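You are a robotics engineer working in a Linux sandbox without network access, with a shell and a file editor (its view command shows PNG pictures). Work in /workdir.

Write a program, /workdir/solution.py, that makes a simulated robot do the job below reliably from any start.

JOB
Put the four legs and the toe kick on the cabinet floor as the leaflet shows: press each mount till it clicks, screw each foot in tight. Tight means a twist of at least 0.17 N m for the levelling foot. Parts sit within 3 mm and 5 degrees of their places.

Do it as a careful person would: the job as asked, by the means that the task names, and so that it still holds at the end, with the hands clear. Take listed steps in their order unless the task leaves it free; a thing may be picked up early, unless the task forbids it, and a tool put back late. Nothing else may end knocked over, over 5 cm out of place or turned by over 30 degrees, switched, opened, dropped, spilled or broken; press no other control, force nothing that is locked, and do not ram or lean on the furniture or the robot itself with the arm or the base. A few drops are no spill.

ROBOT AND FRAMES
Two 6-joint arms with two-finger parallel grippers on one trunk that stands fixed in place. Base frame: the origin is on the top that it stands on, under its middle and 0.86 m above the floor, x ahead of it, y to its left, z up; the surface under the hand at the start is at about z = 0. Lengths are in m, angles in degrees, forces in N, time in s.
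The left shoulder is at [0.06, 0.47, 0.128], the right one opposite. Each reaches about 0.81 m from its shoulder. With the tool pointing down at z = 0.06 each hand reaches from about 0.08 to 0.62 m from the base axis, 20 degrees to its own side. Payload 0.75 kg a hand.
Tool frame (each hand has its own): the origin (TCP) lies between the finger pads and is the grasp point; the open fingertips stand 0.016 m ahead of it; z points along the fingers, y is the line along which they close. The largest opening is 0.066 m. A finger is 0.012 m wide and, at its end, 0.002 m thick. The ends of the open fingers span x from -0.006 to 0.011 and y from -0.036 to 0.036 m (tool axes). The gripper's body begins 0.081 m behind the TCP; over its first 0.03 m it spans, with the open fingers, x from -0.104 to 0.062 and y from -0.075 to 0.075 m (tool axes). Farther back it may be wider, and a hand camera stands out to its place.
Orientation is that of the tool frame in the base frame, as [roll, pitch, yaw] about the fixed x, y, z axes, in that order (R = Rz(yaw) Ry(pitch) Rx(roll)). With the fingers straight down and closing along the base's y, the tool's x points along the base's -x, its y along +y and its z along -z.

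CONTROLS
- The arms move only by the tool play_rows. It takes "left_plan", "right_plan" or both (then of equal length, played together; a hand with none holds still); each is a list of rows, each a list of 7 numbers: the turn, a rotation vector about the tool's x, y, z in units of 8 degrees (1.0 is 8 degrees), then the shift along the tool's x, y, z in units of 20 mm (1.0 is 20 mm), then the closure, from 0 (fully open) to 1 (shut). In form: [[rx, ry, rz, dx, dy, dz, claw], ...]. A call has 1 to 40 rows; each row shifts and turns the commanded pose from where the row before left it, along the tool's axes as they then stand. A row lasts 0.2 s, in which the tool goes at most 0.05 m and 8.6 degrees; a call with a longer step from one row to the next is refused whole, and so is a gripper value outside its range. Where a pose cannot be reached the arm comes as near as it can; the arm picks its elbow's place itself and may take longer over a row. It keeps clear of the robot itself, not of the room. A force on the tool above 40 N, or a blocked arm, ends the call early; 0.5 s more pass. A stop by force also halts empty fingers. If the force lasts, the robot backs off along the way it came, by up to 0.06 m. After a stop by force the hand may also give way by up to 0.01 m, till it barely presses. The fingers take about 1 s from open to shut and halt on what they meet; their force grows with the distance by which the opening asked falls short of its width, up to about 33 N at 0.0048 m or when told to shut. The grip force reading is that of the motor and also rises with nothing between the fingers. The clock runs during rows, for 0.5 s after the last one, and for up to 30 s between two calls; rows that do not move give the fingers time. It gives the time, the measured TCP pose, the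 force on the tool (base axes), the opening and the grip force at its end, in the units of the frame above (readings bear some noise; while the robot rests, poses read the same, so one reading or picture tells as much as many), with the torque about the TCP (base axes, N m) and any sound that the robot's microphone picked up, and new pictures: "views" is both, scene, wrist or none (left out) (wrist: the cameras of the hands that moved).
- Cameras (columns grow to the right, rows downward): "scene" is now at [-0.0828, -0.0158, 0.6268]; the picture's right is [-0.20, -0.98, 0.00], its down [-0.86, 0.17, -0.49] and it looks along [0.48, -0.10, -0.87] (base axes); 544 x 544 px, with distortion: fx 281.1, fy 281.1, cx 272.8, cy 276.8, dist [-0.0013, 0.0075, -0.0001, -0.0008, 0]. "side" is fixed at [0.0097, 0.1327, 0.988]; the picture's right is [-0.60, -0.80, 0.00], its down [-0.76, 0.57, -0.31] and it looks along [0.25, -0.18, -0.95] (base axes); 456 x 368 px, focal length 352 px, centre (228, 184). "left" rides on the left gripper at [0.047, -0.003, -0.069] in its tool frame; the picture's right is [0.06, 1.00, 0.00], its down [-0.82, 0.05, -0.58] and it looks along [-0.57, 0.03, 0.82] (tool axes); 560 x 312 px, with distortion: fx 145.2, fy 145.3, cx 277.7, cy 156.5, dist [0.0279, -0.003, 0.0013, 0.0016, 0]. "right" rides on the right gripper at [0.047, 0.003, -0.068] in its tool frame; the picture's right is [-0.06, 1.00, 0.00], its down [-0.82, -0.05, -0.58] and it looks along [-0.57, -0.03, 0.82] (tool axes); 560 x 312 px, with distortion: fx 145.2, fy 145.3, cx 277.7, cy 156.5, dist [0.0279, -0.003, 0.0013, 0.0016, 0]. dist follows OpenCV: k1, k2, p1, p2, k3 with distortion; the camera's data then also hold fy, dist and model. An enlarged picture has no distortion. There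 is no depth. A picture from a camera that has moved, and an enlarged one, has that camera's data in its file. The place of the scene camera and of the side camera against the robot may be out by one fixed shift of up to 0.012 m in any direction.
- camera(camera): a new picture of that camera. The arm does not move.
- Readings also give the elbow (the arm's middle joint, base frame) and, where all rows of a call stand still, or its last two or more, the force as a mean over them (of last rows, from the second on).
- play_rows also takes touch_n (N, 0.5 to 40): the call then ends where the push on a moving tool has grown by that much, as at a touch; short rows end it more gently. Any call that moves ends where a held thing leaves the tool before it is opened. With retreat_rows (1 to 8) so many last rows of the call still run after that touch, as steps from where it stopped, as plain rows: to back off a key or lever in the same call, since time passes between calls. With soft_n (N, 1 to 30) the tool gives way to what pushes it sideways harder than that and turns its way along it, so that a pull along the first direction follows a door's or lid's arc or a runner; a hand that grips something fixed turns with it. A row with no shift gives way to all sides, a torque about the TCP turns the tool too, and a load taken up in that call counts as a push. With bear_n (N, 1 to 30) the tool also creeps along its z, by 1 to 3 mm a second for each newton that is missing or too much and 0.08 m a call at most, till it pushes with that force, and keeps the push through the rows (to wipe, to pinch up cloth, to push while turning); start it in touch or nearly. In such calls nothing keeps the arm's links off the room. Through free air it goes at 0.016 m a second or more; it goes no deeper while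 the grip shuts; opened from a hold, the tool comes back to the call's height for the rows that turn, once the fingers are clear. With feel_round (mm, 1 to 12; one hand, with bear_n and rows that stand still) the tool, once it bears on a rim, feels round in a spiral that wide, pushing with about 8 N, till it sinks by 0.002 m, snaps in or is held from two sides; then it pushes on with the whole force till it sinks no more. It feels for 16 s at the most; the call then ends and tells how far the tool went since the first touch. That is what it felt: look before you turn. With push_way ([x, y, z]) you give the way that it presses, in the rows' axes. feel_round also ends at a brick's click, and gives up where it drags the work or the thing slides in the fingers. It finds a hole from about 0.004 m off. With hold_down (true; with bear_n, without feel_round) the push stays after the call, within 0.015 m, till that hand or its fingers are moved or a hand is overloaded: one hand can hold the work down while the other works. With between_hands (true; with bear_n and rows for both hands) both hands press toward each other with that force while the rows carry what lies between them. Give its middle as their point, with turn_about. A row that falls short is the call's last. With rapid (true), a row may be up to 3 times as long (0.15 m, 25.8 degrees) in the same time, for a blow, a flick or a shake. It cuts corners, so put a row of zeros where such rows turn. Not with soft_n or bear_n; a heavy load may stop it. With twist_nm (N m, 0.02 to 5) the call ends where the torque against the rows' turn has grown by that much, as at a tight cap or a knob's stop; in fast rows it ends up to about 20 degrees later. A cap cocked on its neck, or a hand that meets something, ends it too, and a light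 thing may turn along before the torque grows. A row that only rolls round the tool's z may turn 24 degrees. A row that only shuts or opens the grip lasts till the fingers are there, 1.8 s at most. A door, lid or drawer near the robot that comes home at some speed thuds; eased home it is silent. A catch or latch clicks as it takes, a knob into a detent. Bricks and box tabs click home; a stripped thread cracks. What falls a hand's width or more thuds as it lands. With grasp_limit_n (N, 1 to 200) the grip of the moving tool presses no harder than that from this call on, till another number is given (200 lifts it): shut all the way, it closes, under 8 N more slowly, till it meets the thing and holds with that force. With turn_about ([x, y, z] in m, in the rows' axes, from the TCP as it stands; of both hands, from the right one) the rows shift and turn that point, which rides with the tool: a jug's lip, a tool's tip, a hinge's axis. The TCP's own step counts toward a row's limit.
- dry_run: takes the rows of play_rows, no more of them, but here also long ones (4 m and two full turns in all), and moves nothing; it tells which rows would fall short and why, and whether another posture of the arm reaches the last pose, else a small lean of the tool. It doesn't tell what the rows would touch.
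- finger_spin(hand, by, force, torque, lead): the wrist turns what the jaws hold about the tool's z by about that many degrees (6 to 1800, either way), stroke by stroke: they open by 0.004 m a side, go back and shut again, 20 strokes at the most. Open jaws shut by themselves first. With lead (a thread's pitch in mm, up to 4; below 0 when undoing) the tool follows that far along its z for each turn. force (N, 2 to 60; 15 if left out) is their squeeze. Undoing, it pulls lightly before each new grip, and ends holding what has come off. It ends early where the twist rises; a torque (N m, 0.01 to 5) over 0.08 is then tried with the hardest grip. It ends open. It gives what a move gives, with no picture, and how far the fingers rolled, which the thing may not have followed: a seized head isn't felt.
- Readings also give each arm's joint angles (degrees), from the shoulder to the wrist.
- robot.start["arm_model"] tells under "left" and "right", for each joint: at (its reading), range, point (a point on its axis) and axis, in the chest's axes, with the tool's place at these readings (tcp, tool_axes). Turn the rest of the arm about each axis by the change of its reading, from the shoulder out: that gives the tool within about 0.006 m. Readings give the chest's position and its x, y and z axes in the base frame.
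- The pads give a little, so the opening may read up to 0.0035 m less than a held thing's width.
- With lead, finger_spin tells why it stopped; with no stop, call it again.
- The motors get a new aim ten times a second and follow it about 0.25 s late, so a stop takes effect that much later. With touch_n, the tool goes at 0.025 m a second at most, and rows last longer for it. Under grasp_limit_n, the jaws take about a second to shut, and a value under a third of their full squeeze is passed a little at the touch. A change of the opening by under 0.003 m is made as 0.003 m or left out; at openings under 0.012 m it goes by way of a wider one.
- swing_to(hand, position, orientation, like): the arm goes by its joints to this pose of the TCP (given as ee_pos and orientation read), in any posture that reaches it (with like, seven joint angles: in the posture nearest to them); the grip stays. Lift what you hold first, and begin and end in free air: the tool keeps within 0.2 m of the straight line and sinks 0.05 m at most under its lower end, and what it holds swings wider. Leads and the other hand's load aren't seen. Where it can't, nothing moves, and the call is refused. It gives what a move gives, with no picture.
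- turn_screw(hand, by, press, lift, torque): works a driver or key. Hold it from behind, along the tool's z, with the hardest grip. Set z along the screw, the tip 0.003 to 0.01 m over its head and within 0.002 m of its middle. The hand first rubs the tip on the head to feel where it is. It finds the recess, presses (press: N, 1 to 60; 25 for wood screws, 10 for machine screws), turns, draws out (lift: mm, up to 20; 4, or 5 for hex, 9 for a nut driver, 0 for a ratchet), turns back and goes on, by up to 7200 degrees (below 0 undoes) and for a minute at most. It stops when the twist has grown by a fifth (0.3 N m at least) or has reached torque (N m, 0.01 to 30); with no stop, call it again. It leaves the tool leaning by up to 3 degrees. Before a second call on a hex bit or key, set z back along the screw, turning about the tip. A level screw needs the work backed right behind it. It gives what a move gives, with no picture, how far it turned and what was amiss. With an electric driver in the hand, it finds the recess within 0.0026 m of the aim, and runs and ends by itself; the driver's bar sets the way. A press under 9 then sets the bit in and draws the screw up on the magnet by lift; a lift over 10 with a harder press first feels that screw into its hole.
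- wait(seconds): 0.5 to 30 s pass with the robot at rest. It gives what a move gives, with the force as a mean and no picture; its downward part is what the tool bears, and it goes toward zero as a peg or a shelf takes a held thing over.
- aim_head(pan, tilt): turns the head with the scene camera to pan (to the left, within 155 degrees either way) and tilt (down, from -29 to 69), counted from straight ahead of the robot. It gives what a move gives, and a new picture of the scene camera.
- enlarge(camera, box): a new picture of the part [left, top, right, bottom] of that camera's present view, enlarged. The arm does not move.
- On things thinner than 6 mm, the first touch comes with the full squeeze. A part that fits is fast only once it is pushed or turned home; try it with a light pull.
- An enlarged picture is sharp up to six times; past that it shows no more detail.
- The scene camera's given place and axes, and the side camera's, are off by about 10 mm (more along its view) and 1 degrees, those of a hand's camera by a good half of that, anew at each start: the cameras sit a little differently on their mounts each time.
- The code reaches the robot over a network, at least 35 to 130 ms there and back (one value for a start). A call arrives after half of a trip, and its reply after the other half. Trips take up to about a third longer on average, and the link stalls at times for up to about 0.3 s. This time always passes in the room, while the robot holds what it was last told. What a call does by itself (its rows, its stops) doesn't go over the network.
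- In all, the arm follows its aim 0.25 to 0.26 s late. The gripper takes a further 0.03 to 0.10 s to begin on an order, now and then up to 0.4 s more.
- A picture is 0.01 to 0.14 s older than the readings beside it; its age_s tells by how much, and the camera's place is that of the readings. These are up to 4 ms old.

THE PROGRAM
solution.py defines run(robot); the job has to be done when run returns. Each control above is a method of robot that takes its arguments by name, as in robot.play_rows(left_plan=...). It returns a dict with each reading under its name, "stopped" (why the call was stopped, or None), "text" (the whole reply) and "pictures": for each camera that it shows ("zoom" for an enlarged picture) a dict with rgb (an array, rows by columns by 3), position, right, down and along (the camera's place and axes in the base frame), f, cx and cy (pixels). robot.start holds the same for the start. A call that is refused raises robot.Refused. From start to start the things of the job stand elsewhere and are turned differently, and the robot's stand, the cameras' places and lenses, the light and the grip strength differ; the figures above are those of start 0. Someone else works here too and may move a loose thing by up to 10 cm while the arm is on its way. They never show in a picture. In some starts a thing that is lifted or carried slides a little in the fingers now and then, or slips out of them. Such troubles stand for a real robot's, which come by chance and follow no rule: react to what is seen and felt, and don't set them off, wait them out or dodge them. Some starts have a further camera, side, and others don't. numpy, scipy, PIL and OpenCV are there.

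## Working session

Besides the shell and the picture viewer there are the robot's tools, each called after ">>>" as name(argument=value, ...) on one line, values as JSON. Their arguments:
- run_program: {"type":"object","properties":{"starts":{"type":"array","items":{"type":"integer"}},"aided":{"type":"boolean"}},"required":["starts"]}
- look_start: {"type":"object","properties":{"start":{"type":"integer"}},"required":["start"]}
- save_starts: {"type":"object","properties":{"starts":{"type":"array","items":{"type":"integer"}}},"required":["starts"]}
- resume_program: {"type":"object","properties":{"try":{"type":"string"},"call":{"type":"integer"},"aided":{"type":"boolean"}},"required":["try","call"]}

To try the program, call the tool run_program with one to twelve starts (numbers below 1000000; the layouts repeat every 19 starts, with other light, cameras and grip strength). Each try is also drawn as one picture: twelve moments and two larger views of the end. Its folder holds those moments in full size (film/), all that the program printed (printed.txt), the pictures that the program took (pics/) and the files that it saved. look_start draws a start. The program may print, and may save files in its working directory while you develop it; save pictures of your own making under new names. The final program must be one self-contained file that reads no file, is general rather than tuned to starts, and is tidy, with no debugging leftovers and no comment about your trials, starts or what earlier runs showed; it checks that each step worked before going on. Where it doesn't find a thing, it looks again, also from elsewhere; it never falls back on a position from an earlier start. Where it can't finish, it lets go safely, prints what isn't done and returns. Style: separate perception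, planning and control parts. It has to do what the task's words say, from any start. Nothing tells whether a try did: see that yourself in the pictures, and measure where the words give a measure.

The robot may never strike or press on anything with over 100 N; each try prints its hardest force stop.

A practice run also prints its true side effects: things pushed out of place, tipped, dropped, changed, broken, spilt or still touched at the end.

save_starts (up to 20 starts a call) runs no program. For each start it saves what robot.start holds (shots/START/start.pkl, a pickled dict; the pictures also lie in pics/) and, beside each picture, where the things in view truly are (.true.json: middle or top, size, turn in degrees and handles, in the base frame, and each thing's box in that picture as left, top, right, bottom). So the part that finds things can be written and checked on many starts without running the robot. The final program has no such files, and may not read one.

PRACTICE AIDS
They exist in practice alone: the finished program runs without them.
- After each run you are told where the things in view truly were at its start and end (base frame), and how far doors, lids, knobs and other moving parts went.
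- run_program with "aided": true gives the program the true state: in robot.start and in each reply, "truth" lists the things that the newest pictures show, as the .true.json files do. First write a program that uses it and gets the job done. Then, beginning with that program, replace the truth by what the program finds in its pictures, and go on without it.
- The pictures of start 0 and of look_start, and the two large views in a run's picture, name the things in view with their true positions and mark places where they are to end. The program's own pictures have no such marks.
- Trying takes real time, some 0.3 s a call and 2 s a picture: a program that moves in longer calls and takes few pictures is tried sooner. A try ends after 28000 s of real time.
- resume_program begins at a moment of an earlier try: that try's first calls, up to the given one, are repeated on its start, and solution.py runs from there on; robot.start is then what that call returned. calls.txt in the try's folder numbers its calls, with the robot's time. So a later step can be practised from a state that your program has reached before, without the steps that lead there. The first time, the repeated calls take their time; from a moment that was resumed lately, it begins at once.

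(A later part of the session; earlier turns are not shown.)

```bash
cd /workdir && cat src/40_edges.py src/50_finding.py
```

```text
# ----------------------------------------------------------------------------
# Perception: pictures and fitting shapes to their edges
# ----------------------------------------------------------------------------

def camera_pose(data):
    u, _, v = np.linalg.svd(np.column_stack([data['right'], data['down'], data['along']]))
    return frame(u @ v, data['position'])


class Picture:
    """A picture without distortion and the pose that it was taken from."""

    def __init__(self, data, pose=None):
        self.rgb = np.asarray(data['rgb'])
        self.smooth = cv2.GaussianBlur(self.rgb.astype(np.float32), (0, 0), 0.9)
        self.size = np.array(self.rgb.shape[1::-1])
        self.focal = data['f']
        self.centre = np.array([data['cx'], data['cy']]) - 0.5
        self.pose = camera_pose(data) if pose is None else pose
        self.grain = max(0.3, 0.55 * np.percentile(norm(np.diff(self.smooth[::4, ::2], axis=1), axis=2), 35))

    @property
    def eye(self):
        return self.pose[:3, 3]

    def local(self, points):
        return (points - self.eye) @ self.pose[:3, :3]

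    def project(self, points):
        local = self.local(points)
        return self.centre + self.focal * local[..., :2] / np.maximum(local[..., 2:], 1e-3)

    def holds(self, pixels, margin=3):
        return ((pixels > margin) & (pixels < self.size - 1 - margin)).all(-1)

    def rays(self, pixels):
        flat = (np.asarray(pixels, float) - self.centre) / self.focal
        return np.concatenate([flat, np.ones(flat.shape[:-1] + (1,))], -1) @ self.pose[:3, :3].T

    def on_level(self, pixels, z):
        rays = self.rays(pixels)
        return self.eye + rays * (z - self.eye[2]) / rays[..., 2:]

    def colours(self, pixels):
        grid = pixels.reshape(len(pixels), -1, 2).astype(np.float32)
        found = cv2.remap(self.smooth, grid, None, cv2.INTER_LINEAR, borderMode=cv2.BORDER_REPLICATE)
        return found.reshape(pixels.shape[:-1] + (3,))

    def edges_near(self, points, tangents, signs, reach, length):
        """Finds the edge next to each point, within reach pixels, and how far it stands out of the grain.

        A sign of 1 asks for an edge that is darker to the left of the tangent."""
        pixels = self.project(points)
        along = unit(self.project(points + 1e-4 * tangents) - pixels)
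        across = np.c_[-along[:, 1], along[:, 0]]
        steps, spans = np.arange(-reach - 2, reach + 3), np.linspace(-length, length, 3 if length < 2 else 5)
        profile = self.colours(pixels[:, None, None] + steps[None, :, None, None] * across[:, None, None]
                               + spans[None, None, :, None] * along[:, None, None]).mean(2)
        slope = (profile[:, 2:] - profile[:, :-2]) / 2
        strength = np.where(slope.sum(2) * signs[:, None] < 0, 0, norm(slope, axis=2))
        contrast = strength / np.sqrt(profile[:, 1:-1].mean(2) + 8)
        before, here, after = contrast[:, :-2], contrast[:, 1:-1], contrast[:, 2:]
        offsets = steps[2:-2] + 0.5 * (before - after) / np.minimum(before - 2 * here + after, -1e-6)
        merit = np.where((here >= before) & (here > after),
                         np.sqrt(here) * np.exp(-0.5 * (offsets / (0.8 * reach + 0.5)) ** 2), 0)
        rows, best = np.arange(len(points)), merit.argmax(1)
        found = merit[rows, best] > 0
        return (pixels + across * np.where(found, offsets[rows, best], 0)[:, None], across,
                strength[rows, best + 1] * found / self.grain)


def stitch(wide, tiles, focal):
    """Joins enlarged pictures into one, each brought to the brightness of the wide picture."""
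    corners = np.array([(np.array([u, v]) - tile.centre) * focal / tile.focal
                        for tile in tiles for u, v in ((0, 0), tile.size - 1)])
    centre, size = -corners.min(0), np.ptp(corners, axis=0).astype(int)

    def resampled(picture, values, border):
        scale = focal / picture.focal
        warp = np.c_[scale * np.eye(2), centre - scale * picture.centre]
        return cv2.warpAffine(values, warp, tuple(int(n) for n in size), borderMode=border)

    coarse = resampled(wide, wide.rgb.astype(np.float32), cv2.BORDER_REPLICATE)
    total, weights = coarse * 1e-4, np.full(coarse.shape[:2], 1e-4, np.float32)
    for tile in tiles:
        fine = resampled(tile, tile.rgb.astype(np.float32), cv2.BORDER_REPLICATE)
        ramps = [np.minimum(np.arange(n), np.arange(n)[::-1]).clip(0, 20) / 20 for n in tile.size[::-1]]
        weight = resampled(tile, np.outer(*ramps).astype(np.float32), cv2.BORDER_CONSTANT)
        fair = (weight > 0.5) & (fine.max(2) < 240) & (coarse.min(2) > 25) & (fine.min(2) > 25)
        gain = np.median(coarse[fair] / fine[fair], 0) if fair.sum() > 100 else 1
        total += fine * gain * weight[..., None]
        weights += weight
    rgb = (total / weights[..., None]).clip(0, 255).astype(np.uint8)
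    return Picture({'rgb': rgb, 'f': focal, 'cx': centre[0] + 0.5, 'cy': centre[1] + 0.5}, wide.pose)


TRUST = 0.1
Guess = namedtuple('Guess', 'pose spread')
Fit = namedtuple('Fit', 'pose share count')


def guess(pose, shifts, turns, pivot=None):
    """A pose that may be off by shifts along, and turns (degrees) about, the axes of a pivot."""
    pivot = frame(None, pose[:3, 3]) if pivot is None else pivot
    axes, lever, turns = pivot[:3, :3], pose[:3, 3] - pivot[:3, 3], rad(turns)
    return Guess(pose, np.block([[axes * shifts, np.cross(axes.T, lever).T * turns], [np.zeros((3, 3)), axes * turns]]))


def find_edges(shape, pose, picture, reach, occluders):
    """Pairs the edge points of a shape that are in sight with edges of the picture, within a reach in metres."""
    points, tangents, signs = shape.edges(apply(inverse(pose), picture.eye))
    world = apply(pose, points)
    seen = picture.holds(picture.project(world)) & (picture.local(world)[:, 2] > 0.02)
    seen[seen] = ~hidden(world[seen], picture.eye, occluders)
    if seen.sum() < 3:
        return None
    world, tangents = world[seen], tangents[seen] @ pose[:3, :3].T
    scale = picture.focal / np.median(picture.local(world)[:, 2])
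    pixels, across, strength = picture.edges_near(
        world, tangents, signs[seen], int(np.clip(reach * scale, 2, 60)), np.clip(0.0012 * scale, 1.5, 4))
    breadth = norm(np.cross(tangents, unit(world - picture.eye)), axis=1)
    return picture, points[seen], pixels, across, breadth, np.clip((strength - 1.6) / 3, 0, 1), max(0.25 * reach * scale, 0.35)


def fit_pose(shape, prior, pictures, reaches, occluders=(), start=None):
    """Moves a shape from a guess until its edges lie on those in the pictures, sought within each reach in turn."""
    pose, firmness = prior.pose if start is None else start, np.linalg.inv(prior.spread @ prior.spread.T)
    for reach in reaches:
        matches = list(filter(None, (find_edges(shape, pose, picture, reach, occluders) for picture in pictures)))
        if not matches:
            return Fit(prior.pose, 0.0, 0)
        for _ in range(4):
            normal, pull = firmness, -firmness @ difference(pose, prior.pose)
            count = sought = 0
            for picture, points, pixels, across, breadth, weight, sigma in matches:
                world = apply(pose, points)
                local = picture.local(world)
                miss = ((picture.project(world) - pixels) * across).sum(1) / sigma
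                gradient = np.c_[across, -(across * local[:, :2]).sum(1) / local[:, 2]]
                gradient = gradient @ picture.pose[:3, :3].T * picture.focal / (local[:, 2:] * sigma)
                jacobian = np.c_[gradient, np.cross(world - pose[:3, 3], gradient)]
                trust = TRUST * breadth * weight / (1 + (miss / 1.5) ** 2) ** 2
                normal = normal + jacobian.T @ (jacobian * trust[:, None])
                pull = pull - jacobian.T @ (trust * miss)
                count, sought = count + breadth @ ((abs(miss) < 2.5) & (weight > 0.3)), sought + breadth.sum()
            pose = twisted(pose, np.linalg.solve(normal, pull))
    return Fit(pose, count / sought, count)


def locate(shape, guesses, pictures, occluders, tries, reaches=(0.005, 0.003, 0.0015, 0.0008)):
    """The best of several fits that begin scattered round the guesses."""
    occluders = [body for body in occluders if any(
        body.hides(apply(guesses[0].pose, shape.points), picture.eye).any() for picture in pictures)]
    scatter = np.random.default_rng(0).normal(size=(tries, 6))
    scatter[0] = 0
    best, best_merit = Fit(guesses[0].pose, 0.0, 0), 0
    for k, draw in enumerate(scatter):
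        for prior in guesses:
            fit = fit_pose(shape, prior, pictures, reaches, occluders, twisted(prior.pose, prior.spread @ draw))
            surprise = norm(np.linalg.solve(prior.spread, difference(fit.pose, prior.pose)))
            merit = fit.share * fit.count ** 0.5 * np.exp(-0.004 * surprise ** 2)
            if merit > best_merit:
                best, best_merit = fit, merit
        if best.share > 0.92 - 0.015 * k:
            break
    return best


def hunt(shape, poses, pictures, occluders):
    """The best fit to be found from rough poses: round after round, the best few are shaken and fitted again."""
    random, fits = np.random.default_rng(0), []
    for _ in range(10):
        fits += [fit_pose(shape, guess(pose, 0.012, 20), pictures, (0.008, 0.005, 0.003, 0.0015, 0.0008), occluders)
                 for pose in poses]
        fits.sort(key=lambda fit: -fit.share * fit.count ** 0.5)
        if fits[0].share > 0.76:
            break
        poses = [twisted(fits[k].pose, random.normal(size=6) * np.repeat([0.005, 0.25], 3))
                 for k in (0, 0, 1, 2, 4, 7, 11, 16) for _ in range(4)]
    return fits[0]


# ----------------------------------------------------------------------------
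# Perception: finding things in a view of the whole table
# ----------------------------------------------------------------------------

# Middle and spread of log brightness, log red/green and log blue/green, measured against white.
PALETTE = {WHITE: ((-0.08, 0.0, 0.0), (0.17, 0.04, 0.045)),
           BLUE: ((-0.9, -0.47, 0.58), (0.4, 0.15, 0.15)),
           MAT: ((-1.15, -0.11, -0.04), (0.22, 0.05, 0.04)),
           WOOD: ((-0.6, 0.15, -0.32), (0.4, 0.07, 0.1)),
           DARK: ((-2.05, -0.05, 0.05), (0.33, 0.12, 0.12)),
           GREY: ((-0.9, -0.08, 0.075), (0.33, 0.05, 0.04)),
           PALE: ((-0.52, -0.03, 0.02), (0.2, 0.045, 0.05)),
           BLACK: ((-3.0, 0.0, 0.0), (0.5, 0.2, 0.2))}
WORK_AREA = np.array([[0.04, -0.5], [0.68, 0.5]])
DIRECTIONS = 8


def attitudes(shape, step):
    """Ways in which a shape may be turned, about step degrees apart; the first is upright."""
    if shape is KICK:
        return [rot_z(a) for a in rad(np.arange(0, 360, step / 4))]
    return [rot_z(a) @ rot_y(tilt) for tilt in rad(np.arange(0, 181, step))
            for a in np.linspace(0, 2 * np.pi, max(1, round(360 / step * np.sin(tilt))), endpoint=False)]


class Overview:
    """A picture of the table, halved in size and sorted into colours and edge directions."""

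    def __init__(self, picture):
        self.picture = picture
        small = picture.smooth[::2, ::2]
        self.size = np.array(small.shape[1::-1])
        near = picture.project(lattice(np.arange(0.1, 0.5, 0.005), np.arange(-0.3, 0.3, 0.005), [PANEL_Z]))
        samples = picture.colours(near[picture.holds(near)][None])[0]
        white = np.median(samples[samples.min(1) >= np.percentile(samples.min(1), 85)], 0)
        logs = np.log((small + 4) / (white + 4))
        traits = np.dstack([logs.mean(2), logs[..., 0] - logs[..., 1], logs[..., 2] - logs[..., 1]])
        odds = np.array([np.exp(-0.5 * (((traits - np.float32(middle)) / np.float32(spread)) ** 2).sum(2))
                         for middle, spread in PALETTE.values()])
        self.colours = odds / (odds.sum(0) + 0.003)
        self.colours[GREY] += self.colours[PALE]
        self.colours[PALE] = self.colours[GREY] + self.colours[WHITE]
        self.colours[DARK] += self.colours[BLACK]
        slopes = [cv2.Sobel(np.sqrt(small / white), cv2.CV_32F, *order) / 8 for order in ((1, 0), (0, 1))]
        strongest = (slopes[0] ** 2 + slopes[1] ** 2).argmax(2)[..., None]
        across, down = (np.take_along_axis(slope, strongest, 2)[..., 0] for slope in slopes)
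        strength, angle = np.minimum(np.hypot(across, down) / 0.035, 1), np.arctan2(down, across)
        edges = [cv2.blur(cv2.dilate(strength * np.cos(angle - k * np.pi / DIRECTIONS) ** 8, np.ones((3, 3))), (3, 3))
                 for k in range(DIRECTIONS)]
        self.maps = np.array([cv2.dilate(layer, np.ones((2, 2))) for layer in self.colours] + edges, np.float32)

    def pixels(self, points):
        return self.picture.project(points) / 2

    def look_up(self, layers, pixels):
        at = np.clip(np.rint(pixels).astype(int), 0, self.size - 1)
        return self.maps[layers, at[..., 1], at[..., 0]]

    def flat_thing(self, shape, z, yaws):
        """The level pose at which the shape's plan best matches the colours."""
        cell = 0.005
        xs, ys = (np.arange(low - 0.1, high + 0.1, cell) for low, high in WORK_AREA.T)
        pixels = self.pixels(lattice(xs, ys, [z])).reshape(len(xs), len(ys), 2)
        span = np.arange(-70, 71) * cell
        offsets = lattice(span, span, [0]).reshape(len(span), len(span), 3)
        best = (-np.inf, None)
        for yaw in yaws:
            local = offsets @ rot_z(yaw)
            score = sum(cv2.filter2D(self.look_up(colour, pixels), -1, weight, borderType=cv2.BORDER_CONSTANT)
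                        for colour, weight in shape.plan(local[..., 0], local[..., 1]).items())
            i, j = np.unravel_index(score.argmax(), score.shape)
            if score[i, j] > best[0]:
                best = score[i, j], frame(rot_z(yaw), [xs[i], ys[j], z])
        return best[1]

    def places(self, shape, odds):
        """The pixels at which the shape's colours and edges show, the best first."""
        pixels = lattice(np.arange(0, self.size[0], 2), np.arange(0, self.size[1], 2), [0])[:, :2].astype(int)
        places = self.picture.on_level(2 * pixels, MAT_Z + 0.9 * shape.half)
        likely = cv2.blur(sum(self.colours[colour] for colour in shape.skin), (17, 17))[pixels[:, 1], pixels[:, 0]]
        keep = (odds(places) > 0) & (likely > (0.15 if shape is KICK else 0.35))
        pixels, places, scores = pixels[keep], places[keep], np.zeros(keep.sum())
        cells, turns = (places[:, :2] // 0.15) @ [1, 100], attitudes(shape, 22.5)
        for cell in np.unique(cells):
            here = cells == cell
            scores[here] = np.max([self.match(shape, frame(turn, places[here].mean(0)), pixels[here])
                                   for turn in turns], 0)
        found = []
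        while len(found) < 40 and scores.max(initial=0) > 0.1:
            found.append(pixels[scores.argmax()])
            scores[norm(places - places[scores.argmax()], axis=1) < 0.022] = 0
        return found

    def guesses(self, shape, pixel):
        """A few different poses at which the shape matches round the pixel."""
        pixels = pixel + lattice(np.arange(-7, 8), np.arange(-7, 8), [0])[:, :2].astype(int)
        places = self.picture.on_level(2 * pixels, MAT_Z + 0.9 * shape.half)
        turns = np.array(attitudes(shape, 15))
        scores = np.array([self.match(shape, frame(turn, places.mean(0)), pixels) for turn in turns])
        merit, axes = scores.max(1), turns[:, :, 0 if shape is KICK else 2]
        picks = {0}
        for _ in range(4):
            k = merit.argmax()
            picks.add(k)
            merit *= 1 - 0.04 * (axes @ axes[k] > 0.85)
            merit[k] = 0
        return [frame(turns[k], places[scores[k].argmax()]) for k in picks if scores[k].max() > 0.7 * scores.max()]

    def match(self, shape, pose, pixels):
        """How well the shape, looking as it does at this pose, matches at each of the pixels."""
        pose, edges, (spots, colours) = shape.sketch(pose, self.picture.eye)
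        middle, stride = self.pixels(pose[:3, 3]), np.array([1, self.size[0]])

        def mean(layers, points, where):
            offsets = layers * self.size.prod() + np.rint(self.pixels(apply(pose, points)) - middle).astype(int) @ stride
            return self.maps.take((where @ stride)[:, None] + offsets, mode='clip').mean(1)

        score = np.min([mean(colour, spots[colours == colour], pixels)
                        for colour in shape.skin if (colours == colour).sum() > 3], 0)
        fair = score > 0.35
        if fair.any():
            points, tangents = (values[::2] for values in edges[:2])
            along = self.pixels(apply(pose, points + 1e-4 * tangents)) - self.pixels(apply(pose, points))
            directions = np.rint(np.arctan2(along[:, 0], -along[:, 1]) * DIRECTIONS / np.pi).astype(int) % DIRECTIONS
            score[fair] *= mean(len(PALETTE) + directions, points, pixels[fair]) * (len(points) / 80) ** 0.15
        return score * fair

    def colour_share(self, body, occluders):
        """The share of the body's skin that shows the right colour, and the share that is in sight."""
        spots, colours = body.shape.spots(apply(inverse(body.pose), self.picture.eye))
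        spots = apply(body.pose, spots)
        seen = ~hidden(spots, self.picture.eye, occluders)
        right = self.look_up(colours, self.pixels(spots))
        shares = [right[seen & (colours == colour)] for colour in body.shape.skin]
        return min([share.mean() for share in shares if len(share) > 3], default=0), seen.mean()

    def lacks(self, body, things):
        """Whether a body that should be in sight does not show."""
        others = [thing for thing in things if not thing.same(body)]
        fit = locate(body.shape, [guess(body.pose, 0.0025, 1.5)], [self.picture], others, 10, (0.003, 0.002, 0.0015))
        colour, in_sight = self.colour_share(Body(body.shape, fit.pose), others)
        return in_sight > 0.35 and fit.share * colour < 0.25

    def stands_out(self, body):
        """Near 1 if the body's main colour ends at its outline, less if it goes on all round."""
        pixels = self.pixels(body.points)
        ways = circle(1, 0, 24)[0][:, :2]
        halo = pixels[(pixels @ ways.T).argmax(0)] + 4 * ways
        return min(1, 1.4 - self.look_up(next(iter(body.shape.skin)), halo).mean())


def resting(shape, pose, eye, grounds):
    """The pose, moved along the line of sight to the nearest place where the shape rests on a ground."""
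    ray, points = pose[:3, 3] - eye, apply(pose, shape.points)

    def depth(ground, ways):
        return ground.shape.pieces[0].distance(apply(inverse(ground.pose), points + ways[..., None] * ray))

    landings = []
    for ground in grounds:
        ways = (ground.place[2] - points[:, 2]) / ray[2]
        landings += sorted(ways[depth(ground, ways) < 0.0005])[:1]
    return shifted(pose, ray * min(landings, key=lambda way: abs(way) + sum(
        depth(ground, np.array(way)).min() < -0.005 for ground in grounds)))


def plausibility(body):
    """Most things stand upright, and a tube that neither stands nor lies needs something to lean on."""
    tilt = tilt_of(body.pose)
    if body.shape is TUBE:
        return 1.0 if tilt < 7 else 0.85 if abs(tilt - 90) < 8 else 0.7
    return 1.0 if tilt < (4 if body.shape is KICK else 13) else 0.85


def overlap(body, other):
    """Whether two bodies take up the same room."""
    return (norm(body.place - other.place) < 0.024 or (other.distance(body.points) < -0.001).mean() > 0.12
            or (body.distance(other.points) < -0.001).mean() > 0.12)


class Search:
    """Finds the loose things on and round the board in an overview.

    The clearest are taken first; what they explain or hide is left out of the further search."""

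    def __init__(self, overview, table):
        self.overview, self.picture, self.table = overview, overview.picture, table
        self.known, self.found, self.rated = table.assembly[1:], [], []

    def odds(self, places):
        """How likely a part is to lie at each place: on or near the board, and not on the robot."""
        beyond = (abs(apply(inverse(self.table.board.pose), places)[..., :2]) - BOARD.HALF).max(-1)
        x, y = places[..., 0], places[..., 1]
        possible = (beyond < 0.13) & (np.hypot(x - 0.04, abs(y) - 0.47) > 0.125) & (np.hypot(x - 0.02, y) > 0.07)
        return possible * np.minimum(1, 1.2 - 4 * beyond)

    def missing(self, shape):
        counted = *self.known, *self.found, *self.table.held.values()
        return max(0, FITTINGS[shape].count - sum(body.shape is shape for body in counted))

    def judged(self, shape, pose, reaches=(0.003, 0.003, 0.002, 0.0015)):
        others = self.known + self.found
        pose = pose @ FLIP if shape is TUBE and tilt_of(pose) > 100 else pose
        pose, share, count = fit_pose(shape, guess(pose, [0.02, 0.02, 0.006], 17), [self.picture], reaches, others)
        body = Body(shape, resting(shape, pose, self.picture.eye, self.table.grounds))
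        colour, in_sight = self.overview.colour_share(body, others)
        body.quality = (share * colour * (count / 120) ** 0.2 * min(2 * in_sight, 1) * self.overview.stands_out(body)
                        * plausibility(body) * self.odds(body.place) * 0.85 ** self.table.misses(body))
        return body

    def accept(self, bar):
        while True:
            self.rated = [body for body in self.rated if self.missing(body.shape) and body.quality > 0.2
                          and not any(overlap(body, other) for other in self.known + self.found)]
            best = max(self.rated, key=lambda body: body.quality, default=None)
            if best is None or best.quality < bar:
                return
            self.found.append(best)
            self.rated = [self.judged(body.shape, body.pose, (0.003, 0.0015))
                          if best.hides(body.points, self.picture.eye).any() else body
                          for body in self.rated if not overlap(body, best)]

    def polish(self):
        """Fits the most promising of the doubtful finds again, from a few poses near by."""
        scatter = np.random.default_rng(len(self.rated)).normal(size=(4, 6)) * np.repeat([0.002, 0.1], 3)
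        self.rated += [self.judged(body.shape, twisted(body.pose, draw), (0.005, 0.003, 0.002, 0.0015))
                       for body in sorted(self.rated, key=lambda body: -body.quality)[:10] for draw in scatter]

    def out_of_sight(self, body):
        points = body.points
        seen = ~hidden(points, self.picture.eye, self.known + self.found)
        return (seen & self.picture.holds(self.picture.project(points))).mean() < 0.6

    def run(self, expected):
        """Returns the things found. Expected ones that are out of sight are taken to be still there."""
        self.rated = [self.judged(body.shape, body.pose) for body in expected]
        self.accept(0.38)
        self.found += [body for body in expected if self.missing(body.shape) and self.out_of_sight(body)
                       and not any(overlap(body, other) for other in self.found)]
        queues = {shape: self.overview.places(shape, self.odds) for shape in FITTINGS if self.missing(shape)}
        for batch, bar in ((1, 0.58), (5, 0.48), (14, 0.3)):
            taken = [self.overview.pixels(body.place) for body in self.known + self.found]
            for shape, queue in queues.items():
                queue = [pixel for pixel in queue if all(norm(pixel - other) > 8 for other in taken)]
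                count = self.missing(shape) and self.missing(shape) + batch
                self.rated += [self.judged(shape, resting(shape, pose, self.picture.eye, self.table.grounds))
                               for pixel in queue[:count] for pose in self.overview.guesses(shape, pixel)]
                queues[shape] = queue[count:]
            self.accept(0.58)
            self.polish()
            self.accept(bar)
        return self.found
```

```bash
cd /workdir && cat src/55_eyes.py
```

```text
# ----------------------------------------------------------------------------
# Perception: keeping track of the table
# ----------------------------------------------------------------------------

class Trouble(Exception):
    """A step did not work out."""


Seat = namedtuple('Seat', 'shape hole')


class Table:
    """What is known about the things on the table and in the hands.

    Placed parts are kept in the panel's frame. Doubted ones were missed by the head camera, unseen ones by a
    hand camera. Ghosts are loose things that turned out not to be there."""

    def __init__(self):
        self.panel = self.board = None
        self.loose = []
        self.held = {}
        self.placed = {}
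        self.home = set()
        self.doubted = set()
        self.unseen = Counter()
        self.ghosts = []

    @property
    def grounds(self):
        return [self.panel, self.board, Body(ROOM, np.eye(4))]

    @property
    def assembly(self):
        return [self.panel] + [self.part(seat) for seat in self.placed]

    @property
    def everything(self):
        return self.assembly + self.loose + self.grounds[1:] + [Body(NEIGHBOURS, self.board.pose)]

    def part(self, seat):
        return Body(seat.shape, self.panel.pose @ self.placed[seat])

    def seats(self, shape):
        return [Seat(shape, hole) for hole in range(FITTINGS[shape].count)]

    def supports(self, seat):
        """The seats of the parts that take a part."""
        if seat.shape is KICK:
            return [Seat(TUBE, 0), Seat(TUBE, 1)]
        return [] if seat.shape is MOUNT else [Seat(MOUNT if seat.shape is TUBE else TUBE, seat.hole)]

    def covered(self, seat):
        return any(seat in self.supports(other) for other in self.placed)

    def due(self):
        """The kind of part that is to be fitted next, or None."""
        return next((shape for shape in FITTINGS if not self.home.issuperset(self.seats(shape))), None)

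    def mouths(self, seat):
        """The middles of the rims at which a part enters."""
        tops = [apply(self.part(below).pose, below.shape.half * UP) for below in self.supports(seat)]
        return np.array(tops or [apply(self.panel.pose, PANEL.HOLES[seat.hole])])

    def target(self, seat):
        """The pose of a part when it is home."""
        mouths = apply(inverse(self.panel.pose), self.mouths(seat))
        along = mouths[0] - mouths[-1]
        return self.panel.pose @ frame(rot_z(np.arctan2(along[1], along[0])),
                                       [*mouths.mean(0)[:2], FITTINGS[seat.shape].seat])

    def standing_out(self, seat):
        """How far a placed part is above its home."""
        return self.placed[seat][2, 3] - FITTINGS[seat.shape].seat

    def lean(self, seat):
        """The angle by which a placed part leans."""
        return tilt_of(self.placed[seat])

    def misses(self, body):
        """How often a hand has looked for such a part at this place in vain."""
        return sum(ghost.shape is body.shape and norm(ghost.place - body.place) < 0.03 for ghost in self.ghosts)

    def dismiss(self, body):
        self.loose.remove(body)
        self.ghosts.append(body)
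        raise Trouble(f'the {body.shape.name} is not where it seemed to be')

    def review(self, seat, lacking):
        """Has a part that the head camera misses checked again, and forgets one that the hands have missed too."""
        if self.unseen[seat] >= (1 if lacking else 3):
            del self.placed[seat], self.unseen[seat]
            self.home.discard(seat)
        elif lacking and seat not in self.doubted:
            self.doubted.add(seat)
            self.home.discard(seat)

    def adopt(self, body):
        """Takes a loose part that stands in a free seat as placed; tells whether it does."""
        for seat in self.seats(body.shape):
            if seat not in self.placed and all(below in self.placed for below in self.supports(seat)):
                miss = difference(body.pose, self.target(seat))
                if norm(miss[:2]) < 0.004 and miss[2] < FITTINGS[seat.shape].travel - 0.003 and tilt_of(body.pose) < 8:
                    self.placed[seat] = inverse(self.panel.pose) @ body.pose
                    self.loose.remove(body)
                    return True
        return False


def bore_up(pose, picture):
    """A tube's pose with z toward its bored end, told by how dark the middle of the nearer end is."""
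    facing = pose if pose[:3, 2] @ (picture.eye - pose[:3, 3]) > 0 else pose @ FLIP
    inner, outer = (np.median(picture.colours(picture.project(apply(facing, circle(r, TUBE.half, 24)[0]))[None]))
                    for r in (0.005, 0.0125))
    return facing if inner < 0.75 * outer else facing @ FLIP


class Eyes:
    """Takes pictures and brings the table up to date from them."""

    FINE = (0.003, 0.0015, 0.0008, 0.0005)

    def __init__(self, robot, table):
        self.robot, self.table = robot, table
        self.head = self.head_error = None

    def enlarged(self, camera, box, pose):
        return Picture(self.robot.enlarge(camera=camera, box=[int(x) for x in box])['pictures']['zoom'], pose)

    def mosaic(self, camera, wide):
        """A sharp picture of as much of the work area as the camera sees."""
        area = lattice(np.linspace(0.03, 0.66, 22), np.linspace(-0.5, 0.5, 35), [0, 0.1])
        pixels = wide.project(area[wide.local(area)[:, 2] > 0.5 * norm(area - wide.eye, axis=1)])
        side = wide.size[0] // 4
        low, high = np.maximum(pixels.min(0), 6), np.minimum(pixels.max(0), wide.size - 6)
        us, vs = (np.linspace(a, b - side, int(np.ceil((b - a) / (side - 3)))) for a, b in zip(low, high))
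        tiles = [self.enlarged(camera, [u, v, u + side, v + side], wide.pose) for u in us for v in vs]
        return stitch(wide, tiles, 1430 * wide.eye[2])

    def survey(self):
        """Finds the panel, the board and the loose things with the head camera, and checks the placed ones."""
        table = self.table
        self.head = Picture(self.robot.aim_head(pan=0, tilt=58)['pictures']['scene'])
        picture = self.mosaic('scene', self.head)
        if self.head_error is not None:
            picture.pose = self.head.pose @ self.head_error
        overview = Overview(picture)
        seen = self.panel_in(overview)
        table.panel = Body(PANEL, levelled(seen, PANEL_Z))
        if self.head_error is None:
            picture.pose = table.panel.pose @ inverse(seen) @ self.head.pose
            self.head_error = inverse(self.head.pose) @ picture.pose
        self.head.pose = picture.pose
        if table.board is None:
            rough = guess(overview.flat_thing(BOARD, MAT_Z, rad(np.arange(-30, 31, 2))), [0.02, 0.02, 3e-4], [0.06, 0.06, 3])
            table.board = Body(BOARD, fit_pose(BOARD, rough, [picture], (0.012, 0.006, 0.003, 0.002), [table.panel]).pose)
        for seat in [seat for seat in table.placed if not table.covered(seat)]:
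            table.review(seat, overview.lacks(table.part(seat), table.assembly))
        table.loose = Search(overview, table).run(table.loose)

    def panel_in(self, overview):
        """The panel's pose in an overview: where it was last, or else wherever its colours show."""
        table = self.table
        spread = (0.012, 1.5) if self.head_error is None else ([0.012, 0.012, 3e-4], [0.06, 0.06, 4])
        for anew in (False, True) if table.panel else (True,):
            pose = (overview.flat_thing(PANEL, PANEL_Z, rad(np.arange(0, 360, 3))) if anew
                    else levelled(table.panel.pose, PANEL_Z))
            parts = [Body(seat.shape, pose @ part) for seat, part in table.placed.items()]
            fit = locate(PANEL, [guess(pose, *spread)], [overview.picture], parts, 8,
                         (0.02, 0.012, 0.006, 0.003, 0.0015, 0.001))
            if fit.share > (0.45 if anew else 0.7):
                return fit.pose
        raise Trouble('the cabinet floor is not in sight')

    def survey_from(self, arm):
        """Searches for the missing things with a hand camera."""
        wide = Picture(self.robot.camera(camera=arm.side)['pictures'][arm.side], arm.eye)
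        search = Search(Overview(self.mosaic(arm.side, wide)), self.table)
        search.known += self.table.loose
        self.table.loose += search.run([])

    def whole(self, arm):
        return self.enlarged(arm.side, [0, 0, *arm.lens.size], arm.eye)

    def close_up(self, arm, place, radius):
        """A hand camera's picture of a ball of space."""
        lens = arm.lens
        local = apply(inverse(arm.eye), place)
        half = np.clip(lens.focal * radius * norm(local) / local[2] ** 2, 30, lens.size[1] / 2)
        middle = np.clip(lens.centre + lens.focal * local[:2] / local[2], half, lens.size - half)
        return self.enlarged(arm.side, np.r_[middle - half, middle + half], arm.eye)

    def from_head(self, arm, body):
        """The head camera's picture of a body and the panel, placed so that the panel is where the table has it."""
        panel = self.table.panel
        pixels = self.head.project(np.r_[body.points, apply(panel.pose, [side[0][0] for side in PANEL.sides])])
        half = min(np.ptp(pixels, axis=0).max() / 2 + 5, self.head.size[0] / 2)
        middle = np.clip((pixels.min(0) + pixels.max(0)) / 2, half, self.head.size - half)
        picture = self.enlarged('scene', np.r_[middle - half, middle + half], self.head.pose)
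        fit = locate(PANEL, [guess(panel.pose, [0.003, 0.003, 0.001], [0.1, 0.1, 0.6])], [picture], self.in_the_way(arm), 4)
        if fit.share > 0.4:
            picture.pose = panel.pose @ inverse(fit.pose) @ picture.pose
        return picture

    def views(self, arm, body, margin):
        """Pictures of a body. A hand sees the toe kick only edge-on, so there the head helps."""
        if any(thing.shape is KICK for thing in (body, *self.table.held.values())):
            return [self.whole(arm), self.from_head(arm, body)]
        return [self.close_up(arm, body.place, body.shape.radius + margin)]

    def in_the_way(self, arm, but=None):
        """All that may hide something while this arm is at work."""
        bodies = self.table.assembly[1:] + self.table.loose + [Body(gripper(arm.gap), arm.pose)]
        if arm.side in self.table.held:
            bodies.append(self.table.held[arm.side].moved(arm.pose))
        return [body for body in bodies if but is None or not body.same(but)]

    def panel_pictures(self, arm):
        width, height = arm.lens.size
        return [self.whole(arm), self.enlarged(arm.side, [0.23 * width, 0, 0.77 * width, 0.535 * height], arm.eye)]

    def calibrate(self, arm, looks):
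        """Fits an arm's model to pairs of joints and pictures of the panel; tells whether they agree."""
        model, panel = arm.model, self.table.panel.pose
        for spread, first in ((0.015, 0), (0.005, 2), (0.002, 3)):
            sightings = []
            for joints, pictures in looks:
                hand = model.pose(joints)
                for picture in pictures:
                    picture.pose = hand @ model.camera
                fit = locate(PANEL, [guess(panel, spread, 170 * spread)], pictures,
                             [Body(gripper(arm.gap), hand)] + self.table.loose, 20,
                             (0.02, 0.012, 0.006, 0.003, 0.0015, 0.0007)[first:])
                if fit.share > 0.5:
                    sightings.append((joints, panel @ inverse(fit.pose) @ hand @ model.camera))
            misses = model.calibrate(sightings) if sightings else []
        return len(misses) > 4 and np.median(misses) < 0.0015

    def inspect(self, arm, body):
        """Measures a round part whose attitude is in doubt, and its place along the head's line of sight."""
        shape, pictures = body.shape, self.views(arm, body, 0.025)
        sight = unit(body.place - self.head.eye)
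        poses = [shifted(body.pose, way * sight) for way in (0, -0.012, 0.012, -0.024, 0.024)]
        poses += [pose @ FLIP for pose in poses if shape is TUBE]
        poses += [frame(turn, body.place + way * sight) for turn in attitudes(shape, 45) for way in (0, 0.018)]
        fit = hunt(shape, poses, pictures, self.in_the_way(arm, body) + [self.table.board])
        if fit.share < 0.68 or norm(np.cross(fit.pose[:3, 3] - body.place, sight)) > 0.02:
            self.table.dismiss(body)
        body.pose = bore_up(fit.pose, pictures[0]) if shape is TUBE else fit.pose

    def look_at_loose(self, arm, body):
        """Measures a loose thing from close by, as standing upright if it can be."""
        pictures, others = self.views(arm, body, 0.02), self.in_the_way(arm, body) + [self.table.board]
        priors = [guess(uprighted(body.pose), [0.005, 0.005, 0.0012], [0.6, 0.6, 1.5]), guess(body.pose, 0.006, 9)]
        fits = []
        for prior in priors[:1] if body.shape is KICK else priors[int(tilt_of(body.pose) > 7):]:
            fits.append(locate(body.shape, [prior], pictures, others, 25))
            if fits[-1].share > 0.72:
                break
        fit = max(fits, key=lambda fit: fit.share)
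        if fit.share < (0.45 if body.shape is KICK else 0.62):
            self.table.dismiss(body)
        body.pose = fit.pose

    def look_in_hand(self, arm):
        """Measures how the hand holds its part; tells whether it was made out."""
        held = self.table.held[arm.side]
        body = held.moved(arm.pose)
        pictures, others = self.views(arm, body, 0.006), self.in_the_way(arm, body)
        turns = np.array([1, 2, 0.7] if held.shape is KICK else [2, 4, 2])
        for scale, reaches, enough in ((1, self.FINE, 0.68), (3.5, (0.005, *self.FINE), 0.55)):
            prior = guess(body.pose, [0.003 * scale, 0.0015, 0.003 * scale], turns * [1, scale, 1], backed(arm.pose, -PAD))
            fit = locate(held.shape, [prior], pictures, others, 20, reaches)
            if fit.share > enough - 0.15 * (held.shape is KICK):
                held.pose = inverse(arm.pose) @ fit.pose
                return True
        return False

    def look_at_panel(self, arm, places=()):
        """Measures the panel as this hand sees it now, most exactly round the given places; tells whether it could."""
        pictures = [self.whole(arm)] + [self.close_up(arm, place, 0.035) for place in places]
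        prior = guess(levelled(self.table.panel.pose, PANEL_Z), [0.005, 0.005, 0.002], [0.35, 0.35, 1.2])
        fit = locate(PANEL, [prior], pictures, self.in_the_way(arm), 12, (0.008, 0.004, 0.002, 0.001, 0.0006))
        if fit.share > 0.6:
            self.table.panel.pose = fit.pose
        return fit.share > 0.6

    def look_at_placed(self, arm, seat):
        """Measures a part in its seat; tells whether it was found there."""
        table, shape = self.table, seat.shape
        body = table.part(seat)
        pictures, others = self.views(arm, body, 0.008), self.in_the_way(arm, body)
        pose = raised(table.target(seat), table.standing_out(seat))
        turns, base = np.array([1, 1, 0.3]) if shape is KICK else 1.5, frame(None, [*pose[:2, 3], PANEL_Z + 0.012])
        for scale, enough in ((1, 0.66), (2.5, 0.52)):
            prior = guess(pose, [0.0015, 0.0015, 0.001 if seat in table.home else 0.003 * scale], turns * scale, base)
            fit = locate(shape, [prior], pictures, others, 20, self.FINE)
            if fit.share > (0.45 if shape is KICK else enough) and fit.count > 25:
                table.placed[seat] = inverse(table.panel.pose) @ fit.pose
                return True
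        return False
```

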